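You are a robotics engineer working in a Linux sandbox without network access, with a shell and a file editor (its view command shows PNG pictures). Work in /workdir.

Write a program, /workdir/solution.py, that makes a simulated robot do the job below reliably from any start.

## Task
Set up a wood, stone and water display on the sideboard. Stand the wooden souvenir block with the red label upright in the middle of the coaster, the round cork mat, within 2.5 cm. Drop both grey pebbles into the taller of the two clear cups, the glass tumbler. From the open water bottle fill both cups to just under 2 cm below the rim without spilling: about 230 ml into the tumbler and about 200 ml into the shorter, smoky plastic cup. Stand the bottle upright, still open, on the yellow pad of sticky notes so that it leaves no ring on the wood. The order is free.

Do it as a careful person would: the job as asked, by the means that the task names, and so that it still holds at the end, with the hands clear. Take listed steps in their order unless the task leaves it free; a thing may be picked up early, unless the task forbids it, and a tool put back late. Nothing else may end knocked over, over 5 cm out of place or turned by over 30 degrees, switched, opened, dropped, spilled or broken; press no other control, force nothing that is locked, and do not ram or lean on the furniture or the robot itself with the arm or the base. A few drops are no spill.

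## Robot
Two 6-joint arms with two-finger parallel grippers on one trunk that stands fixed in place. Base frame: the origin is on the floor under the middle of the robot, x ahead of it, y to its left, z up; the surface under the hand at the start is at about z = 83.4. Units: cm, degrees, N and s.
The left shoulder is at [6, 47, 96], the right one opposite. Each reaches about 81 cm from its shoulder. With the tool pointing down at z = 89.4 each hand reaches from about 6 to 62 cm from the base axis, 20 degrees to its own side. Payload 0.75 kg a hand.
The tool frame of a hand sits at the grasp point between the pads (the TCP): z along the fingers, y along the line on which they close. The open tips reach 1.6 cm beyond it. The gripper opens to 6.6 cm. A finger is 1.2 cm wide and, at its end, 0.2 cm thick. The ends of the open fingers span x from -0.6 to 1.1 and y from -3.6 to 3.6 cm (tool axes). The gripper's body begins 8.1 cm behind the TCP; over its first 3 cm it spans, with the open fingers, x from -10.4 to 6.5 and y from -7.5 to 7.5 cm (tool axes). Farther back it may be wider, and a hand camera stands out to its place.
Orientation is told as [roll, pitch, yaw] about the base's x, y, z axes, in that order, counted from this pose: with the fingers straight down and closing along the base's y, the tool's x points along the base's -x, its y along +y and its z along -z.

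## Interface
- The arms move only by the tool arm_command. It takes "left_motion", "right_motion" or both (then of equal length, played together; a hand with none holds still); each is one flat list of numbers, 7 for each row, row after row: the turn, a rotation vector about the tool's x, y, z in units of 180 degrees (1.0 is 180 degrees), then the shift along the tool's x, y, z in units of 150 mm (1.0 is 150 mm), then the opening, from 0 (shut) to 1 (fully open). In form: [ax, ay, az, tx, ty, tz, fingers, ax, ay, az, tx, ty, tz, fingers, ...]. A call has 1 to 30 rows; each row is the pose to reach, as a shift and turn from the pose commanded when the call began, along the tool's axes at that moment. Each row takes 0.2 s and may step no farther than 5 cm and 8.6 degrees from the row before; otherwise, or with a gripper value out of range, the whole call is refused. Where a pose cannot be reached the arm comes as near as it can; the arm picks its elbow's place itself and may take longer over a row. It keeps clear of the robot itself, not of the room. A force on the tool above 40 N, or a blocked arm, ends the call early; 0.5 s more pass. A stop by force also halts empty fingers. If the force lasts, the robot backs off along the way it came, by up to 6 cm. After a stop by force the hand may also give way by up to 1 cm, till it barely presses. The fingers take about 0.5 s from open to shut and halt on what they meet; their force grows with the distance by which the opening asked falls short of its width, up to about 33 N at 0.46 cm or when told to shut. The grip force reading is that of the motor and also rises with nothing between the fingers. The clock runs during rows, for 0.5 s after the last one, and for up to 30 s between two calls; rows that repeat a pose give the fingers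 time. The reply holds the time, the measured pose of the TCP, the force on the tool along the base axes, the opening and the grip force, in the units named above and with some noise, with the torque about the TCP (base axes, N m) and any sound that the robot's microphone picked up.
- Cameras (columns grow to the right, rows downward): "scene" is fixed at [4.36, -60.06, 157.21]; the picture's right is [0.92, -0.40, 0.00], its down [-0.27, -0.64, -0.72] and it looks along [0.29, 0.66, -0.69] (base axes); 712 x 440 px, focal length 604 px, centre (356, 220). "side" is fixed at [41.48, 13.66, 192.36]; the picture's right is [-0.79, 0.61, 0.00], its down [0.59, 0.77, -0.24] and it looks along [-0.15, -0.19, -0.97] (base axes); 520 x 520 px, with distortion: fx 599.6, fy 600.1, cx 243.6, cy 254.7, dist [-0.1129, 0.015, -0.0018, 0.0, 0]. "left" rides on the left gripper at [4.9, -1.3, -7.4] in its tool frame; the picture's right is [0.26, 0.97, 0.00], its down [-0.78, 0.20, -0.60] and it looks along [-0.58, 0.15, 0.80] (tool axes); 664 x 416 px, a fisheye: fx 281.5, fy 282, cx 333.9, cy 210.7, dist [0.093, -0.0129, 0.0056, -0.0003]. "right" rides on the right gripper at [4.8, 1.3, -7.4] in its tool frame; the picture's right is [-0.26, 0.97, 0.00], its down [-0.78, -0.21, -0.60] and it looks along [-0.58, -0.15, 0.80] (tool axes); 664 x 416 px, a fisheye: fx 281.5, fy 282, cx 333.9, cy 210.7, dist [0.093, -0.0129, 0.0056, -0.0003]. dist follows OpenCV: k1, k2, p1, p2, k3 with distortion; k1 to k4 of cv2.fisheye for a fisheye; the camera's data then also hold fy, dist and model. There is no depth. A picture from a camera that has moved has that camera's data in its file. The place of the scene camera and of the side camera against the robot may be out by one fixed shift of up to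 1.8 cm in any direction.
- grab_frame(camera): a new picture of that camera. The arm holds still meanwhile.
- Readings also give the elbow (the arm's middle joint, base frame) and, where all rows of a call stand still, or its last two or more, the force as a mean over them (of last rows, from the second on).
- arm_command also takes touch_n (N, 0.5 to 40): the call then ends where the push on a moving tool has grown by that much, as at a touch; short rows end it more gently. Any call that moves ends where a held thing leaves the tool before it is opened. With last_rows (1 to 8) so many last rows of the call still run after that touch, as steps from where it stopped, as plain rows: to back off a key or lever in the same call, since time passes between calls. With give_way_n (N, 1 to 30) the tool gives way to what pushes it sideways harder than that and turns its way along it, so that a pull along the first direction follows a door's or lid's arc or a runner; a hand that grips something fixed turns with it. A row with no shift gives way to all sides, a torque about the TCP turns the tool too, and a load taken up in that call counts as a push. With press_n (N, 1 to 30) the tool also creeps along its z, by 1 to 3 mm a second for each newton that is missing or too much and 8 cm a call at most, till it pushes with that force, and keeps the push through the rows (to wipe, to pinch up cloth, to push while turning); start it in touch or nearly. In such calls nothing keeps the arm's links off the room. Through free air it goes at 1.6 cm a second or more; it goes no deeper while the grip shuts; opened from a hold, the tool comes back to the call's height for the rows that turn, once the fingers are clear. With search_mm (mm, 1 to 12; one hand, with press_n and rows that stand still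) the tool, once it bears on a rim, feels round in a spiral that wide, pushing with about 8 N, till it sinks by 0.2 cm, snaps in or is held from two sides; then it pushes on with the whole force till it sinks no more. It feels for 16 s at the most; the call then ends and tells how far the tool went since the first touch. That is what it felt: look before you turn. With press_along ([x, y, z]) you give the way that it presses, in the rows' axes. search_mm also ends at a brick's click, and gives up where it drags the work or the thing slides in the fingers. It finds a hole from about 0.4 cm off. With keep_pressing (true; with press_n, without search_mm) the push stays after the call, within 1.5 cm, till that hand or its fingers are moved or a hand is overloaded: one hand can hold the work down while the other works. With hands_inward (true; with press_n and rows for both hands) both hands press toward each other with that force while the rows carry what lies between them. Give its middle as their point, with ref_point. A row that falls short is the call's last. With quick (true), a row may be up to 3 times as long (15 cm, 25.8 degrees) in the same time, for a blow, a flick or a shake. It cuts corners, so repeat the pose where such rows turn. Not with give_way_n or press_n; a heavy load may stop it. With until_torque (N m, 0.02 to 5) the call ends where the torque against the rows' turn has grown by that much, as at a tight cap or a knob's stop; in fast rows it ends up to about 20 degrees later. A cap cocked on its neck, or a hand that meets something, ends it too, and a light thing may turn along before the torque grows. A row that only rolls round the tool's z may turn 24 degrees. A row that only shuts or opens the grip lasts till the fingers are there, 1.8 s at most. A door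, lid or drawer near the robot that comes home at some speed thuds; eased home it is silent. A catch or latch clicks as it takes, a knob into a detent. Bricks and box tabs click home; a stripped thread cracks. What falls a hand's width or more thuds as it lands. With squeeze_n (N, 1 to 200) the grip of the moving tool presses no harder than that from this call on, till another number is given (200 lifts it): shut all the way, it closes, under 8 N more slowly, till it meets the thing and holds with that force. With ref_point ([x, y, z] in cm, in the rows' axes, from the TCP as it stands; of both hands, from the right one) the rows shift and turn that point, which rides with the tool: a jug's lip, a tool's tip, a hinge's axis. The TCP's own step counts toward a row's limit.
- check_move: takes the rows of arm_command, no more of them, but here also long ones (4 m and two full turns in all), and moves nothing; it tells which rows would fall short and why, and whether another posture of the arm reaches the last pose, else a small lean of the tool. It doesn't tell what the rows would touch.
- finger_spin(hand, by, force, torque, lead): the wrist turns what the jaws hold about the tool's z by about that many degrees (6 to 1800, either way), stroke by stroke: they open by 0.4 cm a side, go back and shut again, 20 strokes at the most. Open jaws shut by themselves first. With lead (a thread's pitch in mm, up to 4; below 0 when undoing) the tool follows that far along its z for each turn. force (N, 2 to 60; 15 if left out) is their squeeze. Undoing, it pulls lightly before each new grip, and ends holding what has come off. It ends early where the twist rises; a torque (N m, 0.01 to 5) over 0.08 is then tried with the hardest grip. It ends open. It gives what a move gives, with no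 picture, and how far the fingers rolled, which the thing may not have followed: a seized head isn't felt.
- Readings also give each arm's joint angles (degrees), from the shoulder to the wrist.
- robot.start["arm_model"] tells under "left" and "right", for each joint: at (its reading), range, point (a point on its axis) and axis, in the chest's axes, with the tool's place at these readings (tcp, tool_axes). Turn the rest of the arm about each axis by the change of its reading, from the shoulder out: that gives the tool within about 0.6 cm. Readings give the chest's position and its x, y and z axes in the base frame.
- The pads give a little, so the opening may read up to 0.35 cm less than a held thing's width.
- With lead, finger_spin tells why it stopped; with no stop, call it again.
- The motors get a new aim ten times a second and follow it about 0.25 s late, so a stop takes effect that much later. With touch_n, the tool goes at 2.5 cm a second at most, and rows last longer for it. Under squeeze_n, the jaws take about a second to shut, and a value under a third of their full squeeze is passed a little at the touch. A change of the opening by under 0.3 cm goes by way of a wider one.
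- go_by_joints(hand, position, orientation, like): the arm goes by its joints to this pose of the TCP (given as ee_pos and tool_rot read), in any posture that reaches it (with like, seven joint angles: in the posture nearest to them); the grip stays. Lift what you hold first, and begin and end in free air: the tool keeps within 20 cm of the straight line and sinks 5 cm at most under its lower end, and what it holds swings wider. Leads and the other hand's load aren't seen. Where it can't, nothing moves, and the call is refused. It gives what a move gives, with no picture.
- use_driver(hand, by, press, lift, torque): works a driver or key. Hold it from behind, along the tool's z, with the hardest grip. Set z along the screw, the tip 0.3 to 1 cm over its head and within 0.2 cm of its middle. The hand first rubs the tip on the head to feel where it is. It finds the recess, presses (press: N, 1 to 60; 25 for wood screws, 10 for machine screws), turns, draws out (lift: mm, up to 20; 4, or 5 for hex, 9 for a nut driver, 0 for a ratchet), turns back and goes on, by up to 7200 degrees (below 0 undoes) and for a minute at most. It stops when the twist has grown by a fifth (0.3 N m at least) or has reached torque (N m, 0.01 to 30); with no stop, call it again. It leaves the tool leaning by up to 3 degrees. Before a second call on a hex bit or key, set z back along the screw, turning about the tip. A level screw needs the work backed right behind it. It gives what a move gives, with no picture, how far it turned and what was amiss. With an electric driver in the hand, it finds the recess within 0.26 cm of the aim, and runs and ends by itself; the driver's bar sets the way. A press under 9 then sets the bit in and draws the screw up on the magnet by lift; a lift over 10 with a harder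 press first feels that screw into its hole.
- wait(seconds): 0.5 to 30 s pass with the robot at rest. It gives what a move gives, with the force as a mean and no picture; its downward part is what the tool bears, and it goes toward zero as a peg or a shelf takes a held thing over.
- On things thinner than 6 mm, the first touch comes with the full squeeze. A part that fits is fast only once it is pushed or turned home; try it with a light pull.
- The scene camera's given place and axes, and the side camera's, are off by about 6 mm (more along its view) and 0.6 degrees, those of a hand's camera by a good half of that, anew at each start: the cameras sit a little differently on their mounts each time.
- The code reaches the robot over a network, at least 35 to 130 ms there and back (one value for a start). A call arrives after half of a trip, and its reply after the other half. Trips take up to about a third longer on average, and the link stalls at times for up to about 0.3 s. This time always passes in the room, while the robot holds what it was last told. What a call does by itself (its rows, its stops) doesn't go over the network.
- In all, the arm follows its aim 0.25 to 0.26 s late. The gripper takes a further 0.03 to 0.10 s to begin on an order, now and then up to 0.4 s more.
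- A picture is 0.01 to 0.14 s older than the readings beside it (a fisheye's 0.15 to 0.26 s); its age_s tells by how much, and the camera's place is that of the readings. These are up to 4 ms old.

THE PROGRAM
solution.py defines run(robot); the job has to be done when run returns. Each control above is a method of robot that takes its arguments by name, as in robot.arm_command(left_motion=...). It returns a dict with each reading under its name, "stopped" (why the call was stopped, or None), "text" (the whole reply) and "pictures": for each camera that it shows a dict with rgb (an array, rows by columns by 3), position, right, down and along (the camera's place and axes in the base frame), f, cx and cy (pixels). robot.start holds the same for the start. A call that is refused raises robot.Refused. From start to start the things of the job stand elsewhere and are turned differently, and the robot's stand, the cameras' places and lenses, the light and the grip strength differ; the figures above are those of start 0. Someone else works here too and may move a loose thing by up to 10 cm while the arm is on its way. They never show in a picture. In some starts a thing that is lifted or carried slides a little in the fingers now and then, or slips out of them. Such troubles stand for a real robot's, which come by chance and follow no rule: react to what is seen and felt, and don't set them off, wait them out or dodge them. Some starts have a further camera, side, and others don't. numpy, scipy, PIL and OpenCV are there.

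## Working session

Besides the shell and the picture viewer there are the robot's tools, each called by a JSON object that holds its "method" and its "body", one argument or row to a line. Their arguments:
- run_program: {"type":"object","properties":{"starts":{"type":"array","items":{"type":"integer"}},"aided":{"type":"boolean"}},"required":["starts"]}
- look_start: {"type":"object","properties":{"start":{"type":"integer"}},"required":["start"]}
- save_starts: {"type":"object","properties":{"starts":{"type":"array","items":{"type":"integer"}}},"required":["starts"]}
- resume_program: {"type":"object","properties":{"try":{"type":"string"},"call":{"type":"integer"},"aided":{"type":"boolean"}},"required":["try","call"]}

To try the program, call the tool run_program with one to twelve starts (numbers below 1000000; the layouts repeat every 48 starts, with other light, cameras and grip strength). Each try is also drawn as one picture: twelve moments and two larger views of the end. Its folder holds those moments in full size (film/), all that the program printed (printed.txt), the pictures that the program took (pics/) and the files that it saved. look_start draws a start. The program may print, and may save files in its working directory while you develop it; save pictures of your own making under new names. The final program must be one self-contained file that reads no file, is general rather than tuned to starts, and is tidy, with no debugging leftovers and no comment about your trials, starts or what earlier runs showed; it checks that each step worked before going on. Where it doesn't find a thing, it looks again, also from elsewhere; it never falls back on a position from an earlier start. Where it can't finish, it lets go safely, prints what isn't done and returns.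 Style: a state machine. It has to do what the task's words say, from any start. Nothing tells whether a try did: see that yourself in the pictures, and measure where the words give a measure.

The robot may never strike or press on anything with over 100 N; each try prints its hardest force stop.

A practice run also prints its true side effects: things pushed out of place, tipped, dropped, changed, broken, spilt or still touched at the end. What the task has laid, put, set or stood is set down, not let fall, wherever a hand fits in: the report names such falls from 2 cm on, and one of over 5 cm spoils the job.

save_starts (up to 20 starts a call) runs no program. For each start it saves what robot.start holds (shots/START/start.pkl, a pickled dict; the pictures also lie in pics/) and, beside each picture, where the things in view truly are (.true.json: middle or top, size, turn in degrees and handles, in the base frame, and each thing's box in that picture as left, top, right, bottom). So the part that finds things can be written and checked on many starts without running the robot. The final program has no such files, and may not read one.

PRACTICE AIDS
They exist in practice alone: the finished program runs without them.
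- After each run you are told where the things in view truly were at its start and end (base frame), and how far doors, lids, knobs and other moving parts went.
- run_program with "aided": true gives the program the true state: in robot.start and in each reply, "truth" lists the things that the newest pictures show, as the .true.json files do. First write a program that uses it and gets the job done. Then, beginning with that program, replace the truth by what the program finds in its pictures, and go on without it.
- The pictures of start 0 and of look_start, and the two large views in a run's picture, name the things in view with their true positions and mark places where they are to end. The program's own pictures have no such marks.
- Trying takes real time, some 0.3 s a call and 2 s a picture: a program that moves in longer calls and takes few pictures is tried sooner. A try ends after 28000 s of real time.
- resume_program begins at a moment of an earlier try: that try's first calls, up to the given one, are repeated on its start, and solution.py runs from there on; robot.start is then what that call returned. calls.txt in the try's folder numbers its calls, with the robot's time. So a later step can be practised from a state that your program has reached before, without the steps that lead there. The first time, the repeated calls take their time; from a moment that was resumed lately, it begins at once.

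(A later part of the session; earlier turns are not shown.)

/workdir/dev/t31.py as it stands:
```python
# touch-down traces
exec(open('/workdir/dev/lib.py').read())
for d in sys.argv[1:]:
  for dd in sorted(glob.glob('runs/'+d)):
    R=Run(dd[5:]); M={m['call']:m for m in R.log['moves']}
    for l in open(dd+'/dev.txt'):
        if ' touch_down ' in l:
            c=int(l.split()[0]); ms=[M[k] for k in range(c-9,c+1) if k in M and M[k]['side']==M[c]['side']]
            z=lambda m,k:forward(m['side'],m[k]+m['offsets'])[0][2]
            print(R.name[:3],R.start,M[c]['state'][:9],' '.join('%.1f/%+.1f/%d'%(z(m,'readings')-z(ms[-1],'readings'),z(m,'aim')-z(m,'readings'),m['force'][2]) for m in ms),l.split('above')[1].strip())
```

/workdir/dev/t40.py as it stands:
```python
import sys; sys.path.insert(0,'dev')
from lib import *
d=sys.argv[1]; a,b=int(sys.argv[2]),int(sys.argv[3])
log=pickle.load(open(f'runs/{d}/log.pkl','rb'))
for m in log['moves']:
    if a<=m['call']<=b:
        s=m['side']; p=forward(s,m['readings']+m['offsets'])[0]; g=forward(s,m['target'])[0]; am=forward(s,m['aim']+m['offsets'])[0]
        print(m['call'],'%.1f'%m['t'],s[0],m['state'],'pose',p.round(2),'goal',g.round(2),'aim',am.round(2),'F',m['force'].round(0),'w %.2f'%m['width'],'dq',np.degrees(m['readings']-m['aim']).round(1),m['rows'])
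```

```bash
cd /workdir; grep -v "TEXT None" runs/011_start104/dev.txt | cut -c1-200; grep -v "TEXT None" runs/011_start107/dev.txt | cut -c1-200
```

```text
  0   0.0 == survey None
 32  32.8     wall 0.67@[ 58.5 -25. ] coaster 0.84@[33.4 26.8] block 0.63@[33.4 14.3] trophy 0.46@[50.  4.] chest 0.66@[50.9 19.8] bottle 0.68@[ 39.1 -41.3] tumbler 0.52@[ 35.8 -12.8]
 32  32.8     cup 0.52@[53.3 -7.7] pad 0.85@[ 52.  -23.3] lid 0.70@[ 47.3 -39.9] pebble 1 0.70@[ 40.7 -24. ] pebble 2 0.51@[ 29.  -23.6] lamp 0.49@[ 52.  -57.8]
 32  32.8    offsets [array([-0. ,  0.3, -0. , -0.5, -0.8, -2.6]), array([ 1.6,  0.6,  0. , -4.8, -2. ,  0.4])]
 32  32.8 == pick_block block
 32  32.8    choice grasp the block cost 5.0 3 q [ 36.   3. 116.  27.  49. -70.]
 35  55.8    spot block v12 left range 19 scores [0.44 0.44 0.44] at [33.52 14.21 83.13] by [ 0.17 -0.09 -0.27] yaw 1 tilt 0.7
 42  64.0    grasp left err [ 0.06 -0.09 -0.09] 0.3deg F [-4.  5.  4.] w 4.93
 44  66.9 == place_block block
 44  66.9    choice set the block down cost 1.7 0.01 q [ 21.   3. 131.  36.  41. -95.]
 44  66.9    choice watch the coaster cost 3.3 [45. 52. 35.] q [ 87.  34.  57. -28.  61.  49.]
 49  77.0    held v13 [0.37 0.3  0.05 0.07] change [0. 0. 0.] [0. 0. 0.] tilt 0.3 w 4.93
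 49  77.0    spot coaster v13 right range 35 scores [0.77 0.77 0.49] at [32.82 26.09 83.51] by [-0.53 -0.71  0.11] yaw -0 tilt 0.2
 63  89.5    touch_down left err [ 0.21 -0.15 -0.07] 1.2deg F [ 1. -3.  1.] w 4.95 above [ 0.21 -0.15 -0.49]
 64  90.8    release left err [-0.08 -0.08 -0.11] 0.6deg F [-3.  0.  4.] w 6.55
 65  93.2 == check_stand block
 65  93.2    choice look for the block cost 0.2 [-75.  70.  30.] q [ 10. -27. 118.  18.  81. -67.]
 68  96.8    choice look for the block cost 1.2 [45. 50. 30.] q [ 84.  39.  49. -27.  62.  46.]
 71  98.8    refind block [14, 15]  0.65[33.2 26.4  0. ] 0.60[33.1 26.   0. ]; 0.63[33.1 26.3  0. ] 0.60[32.9 26.   0. ]; -> [33.2  26.42  0.03] truth None
 71  98.8 == pick_pebble pebble 1
 71  98.8    choice grasp the pebble cost 0.5 [-22.5  90.    0. ] q [33. 15. 95. -0. 70. 55.]
 76 110.6    spot pebble 1 v16 right range 17 scores [0.76 0.76 0.19] at [ 40.98 -24.11  83.48] by [ 0.28 -0.06  0.08] yaw -0 tilt 0.0
 86 120.8    touch_down right err [ 0.06  0.05 -0.09] 0.3deg F [-6. -2.  5.] w 4.61 above [ 0.06  0.05 -0.33]
 88 123.8    grasp right err [-0.01 -0.04 -0.09] 0.2deg F [-6. -2.  5.] w 2.15
 90 126.9 == drop_pebble pebble 1
 90 126.9    choice reach into the tumbler cost 0.1 [-15.  90.] q [48. 20. 75. -0. 85. 63.]
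 93 130.9    spot tumbler v17 right range 24 scores [0.54 0.53 0.17] at [ 35.97 -12.95  82.8 ] by [ 0.22 -0.15 -0.6 ] yaw 0 tilt 0.1
 99 140.4    release right err [-0.02 -0.06 -0.27] 0.3deg F [-3. -4.  2.] w 2.93
100 142.7 == check_pebble pebble 1
102 143.5    spot tumbler v18 right range 22 scores [0.64 0.64 0.28] at [ 36.03 -12.94  82.89] by [ 0.06  0.   -0.51] yaw 0 tilt 0.5
102 143.5    inside v18 1
102 143.5 == pick_pebble pebble 2
102 143.5    choice grasp the pebble cost 0.3 [15. 90.  0.] q [ 45.   0. 115.  -0.  65.  30.]
106 149.0    spot pebble 2 v19 right range 17 scores [0.44 0.44 0.29] at [ 29.07 -23.85  83.37] by [ 0.07 -0.25 -0.03] yaw 0 tilt 0.0
115 158.3    touch_down right err [ 0.08  0.01 -0.05] 0.6deg F [ 0. -4.  8.] w 4.56 above [ 0.08  0.01 -0.07]
117 161.2    grasp right err [-0.02  0.13 -0.11] 0.4deg F [-2.  2.  8.] w 1.95
119 164.3 == drop_pebble pebble 2
119 164.3    choice reach into the tumbler cost 0.2 [15. 90.] q [48. 20. 75. -0. 85. 33.]
122 167.6    spot tumbler v20 right range 24 scores [0.6  0.6  0.18] at [ 36.05 -12.9   82.89] by [ 0.08  0.04 -0.51] yaw 0 tilt 0.3
126 173.4    release right err [ 0.    0.02 -0.04] 0.2deg F [3. 2. 5.] w 2.97
127 175.6 == check_pebble pebble 2
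129 176.4    spot tumbler v21 right range 22 scores [0.66 0.66 0.16] at [ 35.98 -12.96  82.9 ] by [-0.07 -0.06 -0.5 ] yaw 0 tilt 0.0
129 176.4    inside v21 2
129 176.4 == pick_bottle tumbler
129 176.4    choice grasp the bottle cost 0.0 -0.61 q [ 45.  11. 145.  85. -77. -24.]
135 187.4    spot bottle v22 right range 21 scores [0.47 0.6  0.52] at [ 38.74 -42.11  83.25] by [-0.31 -0.81 -0.15] yaw -0 tilt 0.4
142 194.7    spot bottle v23 right range 16 scores [0.56 0.56 0.21] at [ 38.85 -42.16  83.2 ] by [ 0.11 -0.05 -0.2 ] yaw 0 tilt 0.6
149 205.2    grasp right err [ 0.07  0.14 -0.02] 0.5deg F [-3.  0.  5.] w 5.92
151 208.1 == aim_bottle tumbler
153 209.0    held v24 [0.62 0.49 0.52 0.48] change [ 0.01  0.05 -0.14] [-0.2 -0.4 -0. ] tilt 1.3 w 5.91
153 209.0    choice pour into the tumbler cost 1.3 [ 0.  78.   1.2] q [ 37.   2. 141. -68. -56.  81.]
153 209.0    choice watch the tumbler cost 0.5 [-90.  52.  22.] q [ 52.  26.  75.  29.  51. -51.]
156 216.3    spot tumbler v25 left range 26 scores [0.63 0.63 0.21] at [ 35.68 -12.49  83.13] by [-0.37  0.41 -0.27] yaw 0 tilt 0.8
161 230.0    held v26 [0.52 0.44 0.38 0.31] change [-0.28  0.15 -0.01] [0.4 0.4 0. ] tilt 45.0 w 5.92
163 231.2    spot tumbler v27 left range 25 scores [0.64 0.65 0.15] at [ 35.7  -12.48  83.15] by [ 0.01  0.01 -0.25] yaw 0 tilt 0.8
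163 231.2 == pour tumbler
177 243.1    level v28 tilt 75.0  peak 2.40 (0.36) est 2.08+-0.25 bias 0.3 ease 24 content 454 prior 1.97 
181 246.2    level v29 tilt 78.6  peak 2.05 (0.41) est 2.90+-0.38 bias -0.4 ease 22 content 425 prior 3.06 
185 249.3    level v30 tilt 81.4  peak 2.10 (0.31) est 4.07+-0.54 bias -0.0 ease 23 content 386 prior 3.78 
189 252.4    level v31 tilt 83.2  peak 4.40 (0.31) est 4.86+-0.43 bias -0.2 ease 23 content 352 prior 5.07 
193 255.3    level v32 tilt 85.1  peak 5.15 (0.30) est 5.49+-0.39 bias -0.5 ease 22 content 324 prior 5.75 
196 257.4    level v33 tilt 86.3  peak 1.05 (0.27) est 5.94+-0.31 bias -0.6 ease 22 content 303 prior 6.12 
199 259.4    level v34 tilt 87.4  peak 1.05 (0.27) est 6.52+-0.27 bias -0.6 ease 22 content 279 prior 6.53 
202 261.4    level v35 tilt 87.3  peak 1.05 (0.27) est 6.94+-0.29 bias -0.7 ease 22 content 260 prior 7.04 
206 265.5 == check_level tumbler
208 267.2    level v36 tilt 72.2  peak 7.20 (0.37) est 7.23+-0.14 bias -0.9 ease 21 content 250 prior 7.33 calm
209 270.2 == aim_bottle cup
211 271.0    held v37 [0.5  0.45 0.33 0.33] change [-0.06  0.14 -0.02] [0.6 0.2 0. ] tilt 46.9 w 5.91
211 271.0    choice pour into the cup cost 1.6 [ 90.  -78.    2.5] q [ 46.  22. 106.  72. -44. -97.]
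211 271.0    choice watch the cup cost 1.4 [-37.5  52.   30. ] q [ 58.  19.  80. -17.  46.  28.]
214 276.0    spot cup v38 left range 31 scores [0.46 0.43 0.2 ] at [52.98 -7.46 83.14] by [-0.32  0.24 -0.26] yaw 0 tilt 0.6
220 297.0    held v39 [0.61 0.51 0.42 0.39] change [ 0.56 -0.22  0.08] [-0.7 -2.1 -0. ] tilt 44.9 w 5.91
222 298.2    spot cup v40 left range 31 scores [0.59 0.59 0.13] at [52.84 -7.29 83.39] by [-0.14  0.17 -0.01] yaw 0 tilt 0.2
222 298.2 == pour cup
227 305.6    level v41 tilt 88.8  peak 1.15 (0.41) est 0.83+-0.34 bias -0.1 ease 22 content 234 prior 0.72 
231 308.5    level v42 tilt 90.5  peak 2.20 (0.45) est 2.11+-0.47 bias 0.2 ease 22 content 195 prior 1.83 
235 311.4    level v43 tilt 92.0  peak 3.15 (0.62) est 3.13+-0.21 bias 0.3 ease 23 content 154 prior 3.12 
239 314.4    level v44 tilt 94.0  peak 4.00 (0.53) est 4.05+-0.15 bias 0.1 ease 23 content 118 prior 4.17 
242 316.4    level v45 tilt 95.1  peak 4.65 (0.55) est 4.71+-0.14 bias 0.1 ease 23 content 91 prior 4.76 
245 318.6    level v46 tilt 95.1  peak 4.95 (0.54) est 5.17+-0.16 bias 0.0 ease 23 content 71 prior 5.23 
249 322.8 == check_level cup
251 324.5    level v47 tilt 81.9  peak 5.60 (0.76) est 5.62+-0.10 bias 0.0 ease 23 content 51 prior 5.64 calm
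252 328.0 == place_bottle bottle
252 328.0    choice stand the bottle on the pad cost 0.0 -0.17 q [ 45.  24. 114.  70. -58. -40.]
252 328.0    choice watch the pad cost 2.4 [-60.  45.  35.] q [56. 26. 78.  5. 31. -7.]
257 335.9    spot pad v48 left range 35 scores [0.71 0.66 0.7 ] at [ 52.18 -23.07  83.36] by [ 0.23  0.28 -0.04] yaw 70 tilt 0.1
259 337.1    held v49 [0.58 0.45 0.39 0.37] change [ 0.03 -0.01 -0.  ] [-0.  -0.2 -0. ] tilt 0.3 w 5.90
274 350.7    touch_down right err [ 0.06  0.02 -0.28] 0.8deg F [1. 1. 0.] w 5.90 above [ 0.06  0.02 -0.6 ]
275 351.9    release right err [-0.05 -0.08 -0.6 ] 0.4deg F [ 4.  4. -2.] w 6.58
277 356.2 == check_stand bottle
277 356.2    choice look for the bottle cost 0.7 [-15.  70.  30.] q [  45.   12.   64.  163.  -94. -122.]
280 360.7    choice look for the bottle cost 1.3 [60. 70. 30.] q [ 13.   3.  76.  14.  87. -46.]
285 370.5    refind bottle [50, 51]  0.58[ 51.9 -23.3   0. ]; 0.60[ 51.6 -23.3   0. ]; -> [ 51.59 -23.31   0.  ] truth None
285 370.5 == finish None
287 379.1 real 1654 s, cpu 38 s, pictures 52
  0   0.0 == survey None
 32  30.4     wall 0.64@[ 58. -25.] coaster 0.84@[35.8 34.3] block 0.59@[30.2 14.6] trophy 0.50@[49.6 16.3] chest 0.57@[50.6 32.2] bottle 0.71@[ 40.9 -18.5] tumbler 0.57@[34.   0.6] c
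 32  30.4    up 0.54@[48.4 -2.1] pad 0.53@[ 49.6 -17.5] lid 0.60@[ 46.9 -27.6] pebble 1 0.74@[ 34.  -17.6] pebble 2 0.55@[ 30.4 -11.6] lamp 0.54@[ 50.  -47.7]
 32  30.4    offsets [array([-0.4, -0.2, -0. ,  1.4,  0.1,  2.5]), array([-0.3, -0.1, -0.1,  1.8, -0.4, -0.9])]
 32  30.4 == pick_block block
 32  30.4    choice grasp the block cost 2.9 2 q [ 32.  -3. 129.  45.  43. -88.]
 35  53.5    spot block v12 left range 19 scores [0.43 0.44 0.32] at [30.24 14.18 83.45] by [ 0.04 -0.37  0.05] yaw 0 tilt 0.5
 41  60.6    grasp left err [ 0.07 -0.07 -0.12] 0.2deg F [-3.  5.  3.] w 4.93
 43  63.3 == place_block block
 43  63.3    choice set the block down cost 2.0 0.27 q [   1.    2.  138.   54.   43. -116.]
 43  63.3    choice watch the coaster cost 4.4 [52.5 36.  40. ] q [ 90.  26.  88. -61.  34.  80.]
 48  74.8    held v13 [ 0.37  0.05  0.08 -0.01] change [0. 0. 0.] [0. 0. 0.] tilt 0.6 w 4.93
 48  74.8    spot coaster v13 right range 40 scores [0.7 0.7 0.7] at [35.55 33.91 83.86] by [-0.2  -0.39  0.46] yaw -0 tilt 0.8
 62  85.7    touch_down left err [ 0.22 -0.18 -0.11] 0.7deg F [ 2. -6.  3.] w 4.96 above [ 0.22 -0.18 -0.63]
 63  86.8    release left err [-0.02  0.05 -0.36] 0.5deg F [ 7. -2.  2.] w 6.60
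 64  89.2 == check_stand block
 64  89.2    choice look for the block cost 0.2 [-75.  70.  30.] q [ -9. -22. 113.  20.  87. -85.]
 67  92.5    choice look for the block cost 0.8 [15. 70. 30.] q [ 55. -26. 116. -19.  83.  72.]
 70  97.9    refind block [14, 15]  0.64[35.8 34.4  0.3] 0.51[36.  33.8  0.3] 0.44[35.4 35.6  0.2]; 0.65[35.5 34.5  0.2] 0.45[35.2 35.6  0.2] 0.44[36.  33.8  0.1]; -> [35.51 34.54  0.23] truth None
 70  97.9 == pick_pebble pebble 1
 70  97.9    choice grasp the pebble cost 3.3 [-22.5  50.    0. ] q [ 73.  14. 110. -44.  68. 117.]
 75 107.0    spot pebble 1 v16 right range 16 scores [0.45 0.5  0.11] at [ 34.16 -17.19  83.43] by [0.21 0.41 0.03] yaw 0 tilt 0.1
 83 115.0    touch_down right err [-0.01 -0.02 -0.18] 0.4deg F [-3. -2.  6.] w 4.64 above [-0.01 -0.02  0.27]
 85 118.1    grasp right err [ 0.02  0.07 -0.12] 0.5deg F [-1.  3.  5.] w 1.90
 87 121.0 == drop_pebble pebble 1
 87 121.0    choice reach into the tumbler cost 0.9 [ 0. 80.] q [64. 38. 45. -9. 92. 63.]
 90 124.5    spot tumbler v17 right range 23 scores [0.5  0.51 0.3 ] at [33.87  0.72 83.42] by [-0.08  0.17  0.02] yaw 0 tilt 0.6
 95 131.0    release right err [ 0.02 -0.09  0.11] 0.3deg F [ -7. -12.  -4.] w 2.89
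 96 133.1 == check_pebble pebble 1
 98 133.9    spot tumbler v18 right range 21 scores [0.56 0.56 0.27] at [33.74  0.73 83.7 ] by [-0.13  0.02  0.3 ] yaw 0 tilt 0.5
 98 133.9    inside v18 2
 98 133.9 == pick_pebble pebble 2
 98 133.9    choice grasp the pebble cost 0.6 [112.5  90.    0. ] q [ 56.  18.  91.   0.  71. -57.]
102 141.0    spot pebble 2 v19 right range 16 scores [0.52 0.56 0.03] at [ 30.48 -11.48  83.42] by [0.13 0.12 0.02] yaw 0 tilt 0.0
111 149.6    touch_down right err [-0.07  0.01 -0.25] 0.5deg F [-3. -3.  6.] w 4.60 above [-0.07  0.01  0.19]
113 152.5    grasp right err [-0.08 -0.14 -0.29] 0.2deg F [-6. -7.  4.] w 1.99
115 155.4 == drop_pebble pebble 2
115 155.4    choice reach into the tumbler cost 0.7 [90. 80.] q [ 57.  34.  53.   5.  85. -33.]
118 158.9    spot tumbler v20 right range 23 scores [0.56 0.55 0.26] at [33.98  0.52 83.4 ] by [ 0.11 -0.2  -0.  ] yaw -0 tilt 0.2
123 165.5    release right err [-0.14 -0.01 -0.05] 0.5deg F [ 0.  0. -1.] w 3.01
124 167.7 == check_pebble pebble 2
126 168.4    spot tumbler v21 right range 20 scores [0.62 0.62 0.19] at [33.96  0.49 83.55] by [-0.02 -0.03  0.15] yaw 0 tilt 0.2
126 168.4    inside v21 2
126 168.4 == pick_bottle tumbler
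126 168.4    choice grasp the bottle cost 0.0 -0.7 q [ 64.  37.  93. -73.  94. 132.]
130 177.2    spot bottle v22 right range 21 scores [0.42 0.54 0.19] at [ 41.01 -18.11  83.3 ] by [ 0.16  0.39 -0.1 ] yaw 0 tilt 0.1
135 182.6    spot bottle v23 right range 15 scores [0.52 0.54 0.09] at [ 41.06 -18.06  83.35] by [ 0.05  0.05 -0.05] yaw 0 tilt 0.0
144 193.4    grasp right err [-0.01 -0.   -0.17] 0.2deg F [1. 3. 5.] w 5.83
147 197.8 == aim_bottle tumbler
149 198.5    held v24 [0.57 0.46 0.45 0.47] change [0.08 0.06 0.03] [ 0.4 -0.5 -0. ] tilt 0.8 w 5.83
149 198.5    choice pour into the tumbler cost 1.3 [120.  -78.    1.2] q [  60.   14.  123. -133.   40.  102.]
149 198.5    choice watch the tumbler cost 0.4 [-60.  52.  22.] q [ 59.  -3. 115.   1.  29.  -2.]
152 203.9    spot tumbler v25 left range 27 scores [0.62 0.62 0.19] at [33.93  0.57 83.5 ] by [-0.05  0.05  0.1 ] yaw 0 tilt 0.4
157 214.7    held v26 [0.52 0.43 0.39 0.41] change [-0.1  0.1 -0. ] [0.3 0.1 0. ] tilt 45.0 w 5.83
159 215.7    spot tumbler v27 left range 26 scores [0.53 0.53 0.1 ] at [33.83  0.66 83.55] by [-0.1   0.09  0.15] yaw 0 tilt 0.4
159 215.7 == pour tumbler
173 226.0    level v28 tilt 72.5  peak 2.50 (0.32) est 1.77+-0.25 bias 0.1 ease 23 content 463 prior 1.76 
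177 228.6    level v29 tilt 78.1  peak 2.85 (0.48) est 2.73+-0.30 bias 0.3 ease 24 content 431 prior 2.59 
181 231.3    level v30 tilt 79.9  peak 2.70 (0.34) est 3.57+-0.45 bias 0.3 ease 24 content 399 prior 3.57 
185 233.8    level v31 tilt 82.2  peak 4.75 (0.35) est 4.56+-0.37 bias 0.7 ease 25 content 362 prior 4.37 
189 236.3    level v32 tilt 83.3  peak 5.60 (0.44) est 5.52+-0.24 bias 1.1 ease 25 content 324 prior 5.38 
192 238.1    level v33 tilt 84.1  peak 5.95 (0.43) est 5.98+-0.19 bias 0.9 ease 25 content 305 prior 6.09 
195 239.8    level v34 tilt 85.5  peak 6.50 (0.43) est 6.45+-0.15 bias 0.8 ease 25 content 286 prior 6.49 
198 241.6    level v35 tilt 85.5  peak 6.75 (0.37) est 6.90+-0.17 bias 0.7 ease 25 content 267 prior 6.94 
203 246.0 == check_level tumbler
205 247.5    level v36 tilt 70.4  peak 7.65 (0.48) est 7.59+-0.13 bias 1.0 ease 24 content 243 prior 7.36 calm
206 250.3 == aim_bottle cup
208 251.0    held v37 [0.48 0.33 0.33 0.35] change [0.12 0.03 0.03] [ 0.3 -0.6 -0. ] tilt 45.5 w 5.85
208 251.0    choice pour into the cup cost 1.1 [ 97.5 -78.    1.2] q [  53.   24.  106. -109.   45.   84.]
208 251.0    choice watch the cup cost 1.0 [-52.5  52.   30. ] q [ 48.   3. 102.   4.  37.  -7.]
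211 254.0    spot cup v38 left range 33 scores [0.39 0.39 0.13] at [48.38 -2.22 83.5 ] by [ 0.03 -0.07  0.1 ] yaw -0 tilt 0.1
215 259.2    held v39 [0.53 0.37 0.42 0.43] change [ 0.09 -0.07 -0.  ] [-0.4 -0.3 -0. ] tilt 45.2 w 5.85
217 260.2    spot cup v40 left range 33 scores [0.46 0.46 0.35] at [48.33 -2.23 83.34] by [-0.05 -0.01 -0.06] yaw -0 tilt 0.3
217 260.2 == pour cup
222 266.9    level v41 tilt 88.8  peak 1.50 (0.52) est 1.33+-0.31 bias 1.4 ease 27 content 216 prior 0.89 
226 269.4    level v42 tilt 89.5  peak 2.30 (0.54) est 2.33+-0.29 bias 1.4 ease 27 content 179 prior 2.44 
230 271.9    level v43 tilt 90.6  peak 3.30 (0.59) est 3.26+-0.17 bias 1.5 ease 27 content 144 prior 3.19 
234 274.5    level v44 tilt 92.1  peak 4.15 (0.46) est 4.16+-0.15 bias 1.5 ease 27 content 109 prior 4.19 
237 276.2    level v45 tilt 93.4  peak 4.50 (0.47) est 4.59+-0.15 bias 1.3 ease 27 content 90 prior 4.70 
240 277.9    level v46 tilt 93.9  peak 4.95 (0.43) est 4.99+-0.16 bias 1.2 ease 27 content 73 prior 5.04 
243 279.6    level v47 tilt 94.0  peak 4.90 (0.46) est 5.09+-0.16 bias 0.9 ease 28 content 63 prior 5.28 
246 281.4    level v48 tilt 94.3  peak 5.40 (0.42) est 5.37+-0.13 bias 1.1 ease 28 content 53 prior 5.32 
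250 285.0 == check_level cup
252 286.6    level v49 tilt 80.7  peak 5.50 (0.61) est 5.56+-0.11 bias 1.1 ease 28 content 41 prior 5.65 calm
253 289.9 == place_bottle bottle
253 289.9    choice stand the bottle on the pad cost 0.0 -0.44 q [ 56.  36.  93. -87.  76. 127.]
253 289.9    choice watch the pad cost 4.3 [-67.5  45.   40. ] q [ 46.   7. 102.  30.  31. -41.]
258 297.1    spot pad v50 left range 41 scores [0.68 0.68 0.68] at [ 49.66 -17.91  83.65] by [ 0.06 -0.41  0.25] yaw -9 tilt 0.4
260 298.1    held v51 [0.47 0.34 0.3  0.35] change [-0.17 -0.11  0.03] [-0.3  0.1 -0. ] tilt 0.3 w 5.69
273 308.4    touch_down right err [ 0.17  0.04 -0.09] 0.8deg F [2. 3. 5.] w 5.70 above [0.17 0.04 0.07]
274 310.4    release right err [ 0.17  0.04 -0.09] 0.8deg F [-1. -1. -1.] w 6.61
276 314.5 == check_stand bottle
276 314.5    choice look for the bottle cost 0.4 [-15.  70.  30.] q [ 53.  19.  53. -19. 100.  64.]
279 318.8    choice look for the bottle cost 0.6 [67.5 70.  30. ] q [ 19.   5.  72.  15.  89. -47.]
282 323.7    refind bottle [52, 53]  0.59[ 49.8 -17.7   0. ]; 0.67[ 49.5 -17.7   0. ]; -> [ 49.46 -17.72   0.  ] truth None
282 323.7 == finish None
284 331.6 real 1519 s, cpu 37 s, pictures 54
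```

```bash
cd /workdir; python dev/t31.py '011*' '010*' '009*'; python dev/t40.py 011_start105 51 63;  python dev/t40.py 011_start104 260 276
```

```text
011 104 place_blo 2.8/-0.3/5 2.3/-0.3/5 1.8/-0.3/6 1.4/-0.2/5 1.0/-0.3/5 0.5/-0.2/6 0.2/-0.3/6 0.1/-0.7/14 -0.0/-1.1/20 0.0/-0.3/1 [ 0.21 -0.15 -0.49]
011 104 pick_pebb 4.3/-0.5/4 3.9/-0.4/3 1.7/-0.6/6 1.2/-0.5/6 0.7/-0.5/6 0.3/-0.5/5 -0.0/-0.6/6 0.0/-1.0/14 0.0/-1.5/24 0.0/-0.6/5 [ 0.06  0.05 -0.33]
011 104 pick_pebb 4.1/-0.5/6 3.6/-0.5/6 1.4/-0.6/6 1.0/-0.6/6 0.6/-0.6/6 0.0/-0.5/7 -0.0/-0.8/15 -0.1/-1.3/30 0.0/-0.5/8 [ 0.08  0.01 -0.07]
011 104 place_bot 2.4/+0.4/4 2.0/+0.4/5 1.5/+0.5/4 1.0/+0.6/4 0.6/+0.5/4 0.3/+0.5/5 0.0/+0.3/5 -0.0/-0.2/8 0.1/-0.8/10 0.0/+0.5/0 [ 0.06  0.02 -0.6 ]
011 105 place_blo 2.3/+0.2/11 2.3/-0.3/8 2.2/-0.7/10 1.7/-0.9/13 0.9/-0.7/10 0.3/-0.6/6 0.1/-0.8/10 -0.0/-1.2/4 -0.0/-1.7/20 0.0/-0.6/-1 [ 0.01 -0.03  0.17]
011 105 pick_pebb 8.2/-0.2/5 3.7/-0.2/6 1.2/-0.1/6 0.9/-0.1/7 0.6/-0.2/7 0.1/-0.2/6 -0.0/-0.5/17 0.0/-1.0/36 0.0/-0.2/7 [0.08 0.07 0.02]
011 105 pick_pebb 7.9/+0.2/-1 3.6/-0.1/6 1.3/-0.1/7 0.9/-0.1/6 0.4/-0.1/6 0.0/-0.1/7 0.0/-0.5/23 -0.1/-0.9/35 0.0/-0.2/7 [-0.    0.04 -0.01]
011 105 place_bot 2.3/+0.7/4 2.1/+0.6/5 1.7/+0.5/6 1.4/+0.4/6 0.9/+0.4/7 0.5/+0.3/6 -0.0/+0.4/7 -0.1/+0.1/7 -0.0/-0.5/11 0.0/+0.4/-1 [0.09 0.11 0.02]
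011 107 place_blo 2.4/-0.5/5 1.9/-0.5/6 1.4/-0.4/6 0.9/-0.3/5 0.6/-0.4/6 0.3/-0.5/6 0.1/-0.7/11 0.0/-1.1/20 -0.1/-1.6/29 0.0/-0.6/3 [ 0.22 -0.18 -0.63]
011 107 pick_pebb 5.5/+0.5/-5 3.4/-0.8/5 2.8/-0.7/5 1.0/-0.7/6 0.5/-0.6/4 0.1/-0.6/6 0.0/-0.9/10 0.0/-1.4/18 0.0/-0.5/6 [-0.01 -0.02  0.27]
011 107 pick_pebb 4.1/-0.8/7 3.4/-0.8/4 1.2/-0.8/6 0.7/-0.8/6 0.2/-0.8/6 -0.0/-0.9/15 0.0/-1.4/21 0.0/-2.0/27 0.0/-0.7/5 [-0.07  0.01  0.19]
011 107 place_bot 2.4/-0.5/4 1.9/-0.5/4 1.6/-0.5/4 1.2/-0.5/4 0.7/-0.5/3 0.4/-0.6/4 0.0/-0.6/4 -0.0/-1.0/8 0.0/-1.6/11 0.0/-0.6/5 [0.17 0.04 0.07]
010 101 place_blo 0.9/+0.7/0 0.8/+0.8/-2 0.7/+0.5/1 0.3/+0.4/2 0.2/-0.0/4 0.0/-0.5/4 0.0/+0.4/-8 [-0.31  0.08  2.1 ]
010 101 place_blo 2.5/+0.2/4 2.2/+0.1/5 1.7/+0.1/6 1.4/-0.0/6 0.8/+0.0/5 0.4/-0.0/4 0.1/-0.1/8 0.1/-0.5/16 0.0/-1.0/24 0.0/-0.1/3 [ 0.26 -0.12 -0.33]
010 101 pick_pebb 7.4/-0.6/5 3.7/-0.7/6 3.1/-0.7/6 1.0/-0.6/6 0.5/-0.5/5 0.2/-0.6/5 0.0/-0.8/7 0.0/-1.3/15 0.0/-0.6/6 [ 0.15 -0.12  0.23]
010 101 pick_pebb 4.0/-0.6/6 3.5/-0.6/4 1.3/-0.8/6 0.8/-0.7/5 0.3/-0.7/6 -0.0/-0.8/10 0.0/-1.2/11 0.0/-1.8/23 0.0/-0.8/4 [0.03 0.04 0.14]
010 101 stand_bot 2.5/+0.1/1 2.4/-0.2/2 2.0/-0.3/3 1.5/-0.4/2 1.0/-0.4/3 0.5/-0.3/3 0.1/-0.4/3 -0.0/-0.7/5 -0.0/-1.2/9 0.0/-0.4/3 [0.05 0.06 0.44]
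010 101 stand_bot 3.2/+0.4/0 3.0/-0.1/2 2.6/-0.5/3 1.8/-0.4/3 1.2/-0.4/4 0.6/-0.4/3 0.0/-0.3/4 0.0/-0.7/7 0.0/-1.3/10 0.0/-0.3/2 [0.09 0.05 0.16]
010 101 stand_bot 0.5/+1.9/-7 0.4/+1.9/-7 0.3/+1.5/-5 0.1/+1.2/-4 0.0/+0.7/-1 0.0/-0.0/2 0.0/+0.7/0 [ 0.06 -0.05  2.54]
010 101 stand_bot 2.6/-0.2/2 2.1/-0.2/2 1.9/-0.3/4 1.3/-0.3/3 1.0/-0.4/3 0.3/-0.2/2 -0.0/-0.2/5 0.0/-0.6/7 0.0/-1.1/9 0.0/-0.2/5 [ 0.13  0.12 -0.43]
010 101 stand_bot 1.0/+0.1/1 0.9/-0.1/2 0.6/-0.3/2 0.2/-0.3/3 0.1/-0.8/6 0.0/-1.3/9 0.0/-0.3/3 [0.17 0.03 2.13]
010 2 place_blo 2.8/+0.3/5 2.1/+0.5/6 1.6/+0.6/5 1.2/+0.6/5 0.8/+0.6/6 0.3/+0.7/4 0.0/+0.6/10 0.0/+0.3/11 -0.1/-0.1/13 0.0/+0.5/1 [ 0.1   0.18 -0.05]
010 2 pick_pebb 4.0/-0.6/5 3.5/-0.7/5 1.3/-0.7/6 0.7/-0.6/6 0.4/-0.7/6 0.1/-0.8/10 0.1/-1.2/16 0.0/-1.8/21 0.0/-0.8/8 [ 0.1  -0.05  0.11]
010 2 pick_pebb 7.6/+0.4/0 3.8/-0.6/6 3.2/-0.5/5 1.1/-0.6/5 0.6/-0.6/7 0.1/-0.6/7 0.0/-0.9/18 0.0/-1.4/29 0.0/-0.5/8 [0.04 0.01 0.31]
010 2 stand_bot 2.3/-0.1/2 2.1/-0.3/2 1.6/-0.3/3 1.3/-0.5/3 0.9/-0.5/3 0.4/-0.6/4 0.1/-0.7/4 0.1/-1.2/9 0.0/-1.7/13 0.0/-0.7/3 [ 0.25 -0.01 -0.22]
010 2 stand_bot 2.5/-0.5/4 2.1/-0.5/4 1.6/-0.5/4 1.2/-0.5/3 0.9/-0.6/4 0.5/-0.6/4 -0.0/-0.5/4 -0.0/-0.9/8 0.0/-1.5/11 0.0/-0.5/3 [0.14 0.06 0.  ]
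010 2 stand_bot 2.8/-0.5/3 2.3/-0.5/4 1.8/-0.5/4 1.4/-0.5/3 0.9/-0.5/4 0.5/-0.5/4 0.1/-0.5/3 -0.0/-0.8/6 0.0/-1.3/10 0.0/-0.5/4 [ 0.12  0.08 -0.04]
010 2 stand_bot 2.7/-0.2/2 2.3/-0.3/3 2.0/-0.5/3 1.5/-0.5/3 1.0/-0.5/4 0.6/-0.5/3 0.2/-0.5/4 0.1/-0.9/6 0.0/-1.3/10 0.0/-0.5/3 [ 0.16  0.07 -0.45]
010 2 stand_bot 2.9/-0.5/4 2.4/-0.7/4 1.9/-0.7/3 1.3/-0.6/4 1.0/-0.7/4 0.4/-0.6/4 -0.0/-0.6/4 -0.1/-1.0/8 -0.0/-1.5/12 0.0/-0.6/4 [ 0.18  0.03 -0.34]
009 101 pick_pebb 3.4/-0.6/6 2.9/-0.7/5 2.8/-0.6/4 0.9/-0.6/5 0.3/-0.4/3 0.0/-0.5/5 0.1/-0.8/6 0.0/-1.2/17 0.0/-0.6/9 [ 0.07 -0.03  0.24]
009 101 pick_pebb 3.5/-0.7/6 3.4/-0.6/6 1.2/-0.7/5 0.7/-0.7/5 0.3/-0.7/4 0.0/-0.7/8 0.0/-1.0/12 0.0/-1.4/19 0.0/-0.9/11 [-0.1   0.01 -0.01]
009 2 pick_pebb 3.5/-0.6/5 3.4/-0.6/5 1.0/-0.5/6 0.7/-0.6/5 0.4/-0.6/5 -0.0/-0.6/4 0.0/-0.9/9 0.0/-1.3/13 0.0/-0.8/6 [-0.02 -0.03  0.  ]
009 2 pick_pebb 3.4/-0.6/6 3.2/-0.5/6 3.1/-0.5/6 0.8/-0.6/6 0.3/-0.6/6 -0.0/-0.6/9 -0.0/-0.8/17 -0.0/-1.2/21 0.0/-0.8/12 [ 0.04 -0.05  0.29]
51 75.5 r place_block pose [33.5   4.82 97.76] goal [33.41  4.93 97.5 ] aim [33.18  5.01 97.77] F [3. 4. 5.] w 0.95 dq [-0.1  0.3 -0.6 -0.6  0.6  0. ] 1
52 76.3 r place_block pose [33.44  4.9  97.14] goal [33.41  4.93 97.1 ] aim [33.16  5.04 97.29] F [ 9. 14. 12.] w 0.95 dq [-0.1  0.3 -0.3 -0.6  0.2  0.1] 1
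53 77.2 r place_block pose [33.46  4.93 97.14] goal [33.41  4.93 96.7 ] aim [33.15  5.04 96.88] F [4. 6. 9.] w 0.96 dq [-0.1  0.1 -0.7 -0.5  0.5  0.2] 1
54 78.0 r place_block pose [33.42  5.   97.09] goal [33.41  4.93 96.3 ] aim [33.14  5.04 96.35] F [ 3.  5. 10.] w 0.96 dq [-0.1  0.  -1.5 -0.6  1.1  0.2] 1
55 78.8 r place_block pose [33.43  5.01 96.62] goal [33.41  4.93 95.9 ] aim [33.13  5.01 95.71] F [ 4.  8. 14.] w 0.97 dq [-0.1 -0.3 -1.1 -0.6  0.6  0.2] 1
56 79.6 r place_block pose [33.39  4.93 95.81] goal [33.41  4.93 95.5 ] aim [33.12  4.98 95.1 ] F [ 4.  6. 10.] w 0.97 dq [-0.1 -0.5 -0.4 -0.6  0.2  0.2] 1
57 80.5 r place_block pose [33.36  4.86 95.16] goal [33.41  4.93 95.1 ] aim [33.13  4.97 94.6 ] F [1. 0. 6.] w 0.96 dq [-0.1 -0.7  0.2 -0.6 -0.2  0.1] 1
58 81.3 r place_block pose [33.4   4.91 95.02] goal [33.41  4.93 94.7 ] aim [33.14  4.99 94.19] F [ 3.  3. 10.] w 0.96 dq [-0.1 -0.8 -0.1 -0.6  0.   0.2] 1
59 82.1 r place_block pose [33.4   4.91 94.86] goal [33.41  4.93 94.3 ] aim [33.14  4.99 93.69] F [-11. -21.   5.] w 0.96 dq [-0.1 -1.  -0.4 -0.6  0.4  0.2] 1
60 83.0 r place_block pose [33.46  4.95 94.83] goal [33.41  4.93 93.9 ] aim [33.14  4.99 93.12] F [ 5.  7. 20.] w 0.96 dq [-0.1 -1.2 -1.  -0.7  0.8  0.2] 1
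61 83.8 r place_block pose [33.42  4.9  94.87] goal [33.41  4.93 95.05] aim [33.15  5.01 94.27] F [-11. -20.  -1.] w 0.96 dq [-0.1 -0.5 -0.1 -0.7  0.   0. ] 1
62 86.0 r place_block pose [33.39  4.91 94.67] goal [33.41  4.93 95.05] aim [33.15  5.01 94.27] F [ 8. 14.  4.] w 6.57 dq [-0.1 -0.4  0.1 -0.6 -0.2  0. ] 2
63 88.5 r place_block pose [ 32.81   3.3  100.32] goal [ 32.98   2.95 103.62] aim [ 32.78   3.15 102.87] F [-1. -1. -8.] w 6.57 dq [ 0.3  2.6 -0.1 -0.7  0.4  0.1] 9
260 338.3 r place_bottle pose [ 52.06 -23.36  98.06] goal [ 52.1  -23.25  97.27] aim [ 52.12 -23.43  99.54] F [ 7.  6. -1.] w 5.90 dq [ 0.1  1.5  0.1  0.5  0.2 -0.1] 1
261 339.3 r place_bottle pose [ 52.07 -23.34  98.08] goal [ 52.1  -23.25  97.27] aim [ 52.16 -23.32  98.91] F [1. 1. 3.] w 5.90 dq [ 0.1  0.7  0.1  0.7  0.2 -0.1] 2
262 340.4 r place_bottle pose [ 52.02 -23.33  97.66] goal [ 52.1  -23.25  97.27] aim [ 52.2  -23.24  98.26] F [-3. -4.  4.] w 5.90 dq [0.1 0.3 0.4 0.4 0.1 0.1] 2
263 341.2 r place_bottle pose [ 52.06 -23.26  97.21] goal [ 52.1  -23.25  96.87] aim [ 52.22 -23.2   97.75] F [-2. -2.  4.] w 5.90 dq [ 0.1  0.2  0.3  0.4  0.3 -0.2] 1
264 342.1 r place_bottle pose [ 52.11 -23.13  96.81] goal [ 52.1  -23.25  96.47] aim [ 52.24 -23.19  97.24] F [0. 1. 5.] w 5.90 dq [0.1 0.1 0.3 0.2 0.5 0. ] 1
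265 342.9 r place_bottle pose [ 52.12 -23.18  96.3 ] goal [ 52.1  -23.25  96.07] aim [ 52.24 -23.22  96.74] F [-1. -2.  4.] w 5.90 dq [ 0.1  0.1  0.2  0.4  0.5 -0.4] 1
266 343.7 r place_bottle pose [ 52.14 -23.19  95.87] goal [ 52.1  -23.25  95.67] aim [ 52.23 -23.24  96.27] F [ 0. -1.  5.] w 5.90 dq [ 0.1  0.1  0.   0.6  0.6 -0.3] 1
267 344.6 r place_bottle pose [ 52.13 -23.16  95.34] goal [ 52.1  -23.25  95.27] aim [ 52.22 -23.25  95.81] F [1. 1. 5.] w 5.90 dq [0.  0.2 0.1 0.4 0.7 0.1] 1
268 345.4 r place_bottle pose [ 52.12 -23.35  94.84] goal [ 52.1  -23.25  94.87] aim [ 52.21 -23.27  95.39] F [-1. -1.  5.] w 5.90 dq [ 0.   0.4  0.1  0.6  0.2 -0.2] 1
269 346.3 r place_bottle pose [ 52.13 -23.34  94.47] goal [ 52.1  -23.25  94.47] aim [ 52.21 -23.23  95.  ] F [-1. -2.  5.] w 5.90 dq [ 0.   0.4  0.   0.8  0.2 -0.6] 1
270 347.1 r place_bottle pose [ 52.15 -23.28  94.14] goal [ 52.1  -23.25  94.07] aim [ 52.2 -23.2  94.6] F [ 0. -1.  6.] w 5.90 dq [ 0.   0.4 -0.1  0.8  0.2 -0.7] 1
271 348.0 r place_bottle pose [ 52.16 -23.22  93.92] goal [ 52.1  -23.25  93.67] aim [ 52.19 -23.19  94.18] F [0. 2. 6.] w 5.90 dq [ 0.   0.2 -0.1  0.6  0.2 -0.9] 1
272 348.8 r place_bottle pose [ 52.16 -23.14  93.86] goal [ 52.1  -23.25  93.27] aim [ 52.17 -23.19  93.71] F [1. 0. 9.] w 5.90 dq [ 0.  -0.2  0.   0.   0.2 -1.1] 1
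273 349.8 r place_bottle pose [ 52.23 -23.19  93.97] goal [ 52.1  -23.25  92.87] aim [ 52.15 -23.22  93.13] F [ 1.  1. 11.] w 5.90 dq [-0.1 -1.  -0.  -0.1  0.2 -1.4] 1
274 350.7 r place_bottle pose [ 52.15 -23.22  93.87] goal [ 52.1  -23.25  94.15] aim [ 52.15 -23.23  94.41] F [1. 1. 0.] w 5.90 dq [ 0.   0.9  0.1 -0.8 -0.5  0.4] 1
275 351.9 r place_bottle pose [ 52.05 -23.33  93.56] goal [ 52.1  -23.25  94.15] aim [ 52.15 -23.23  94.41] F [ 4.  4. -2.] w 6.58 dq [ 0.   0.8  0.1  0.4  0.2 -0.1] 2
276 354.0 r place_bottle pose [ 52.12 -23.45  98.64] goal [ 52.15 -23.22 100.67] aim [ 52.19 -23.25 100.94] F [-0.  0. -9.] w 6.58 dq [-0.   2.3  0.8 -0.2 -0.3  0.6] 7
```

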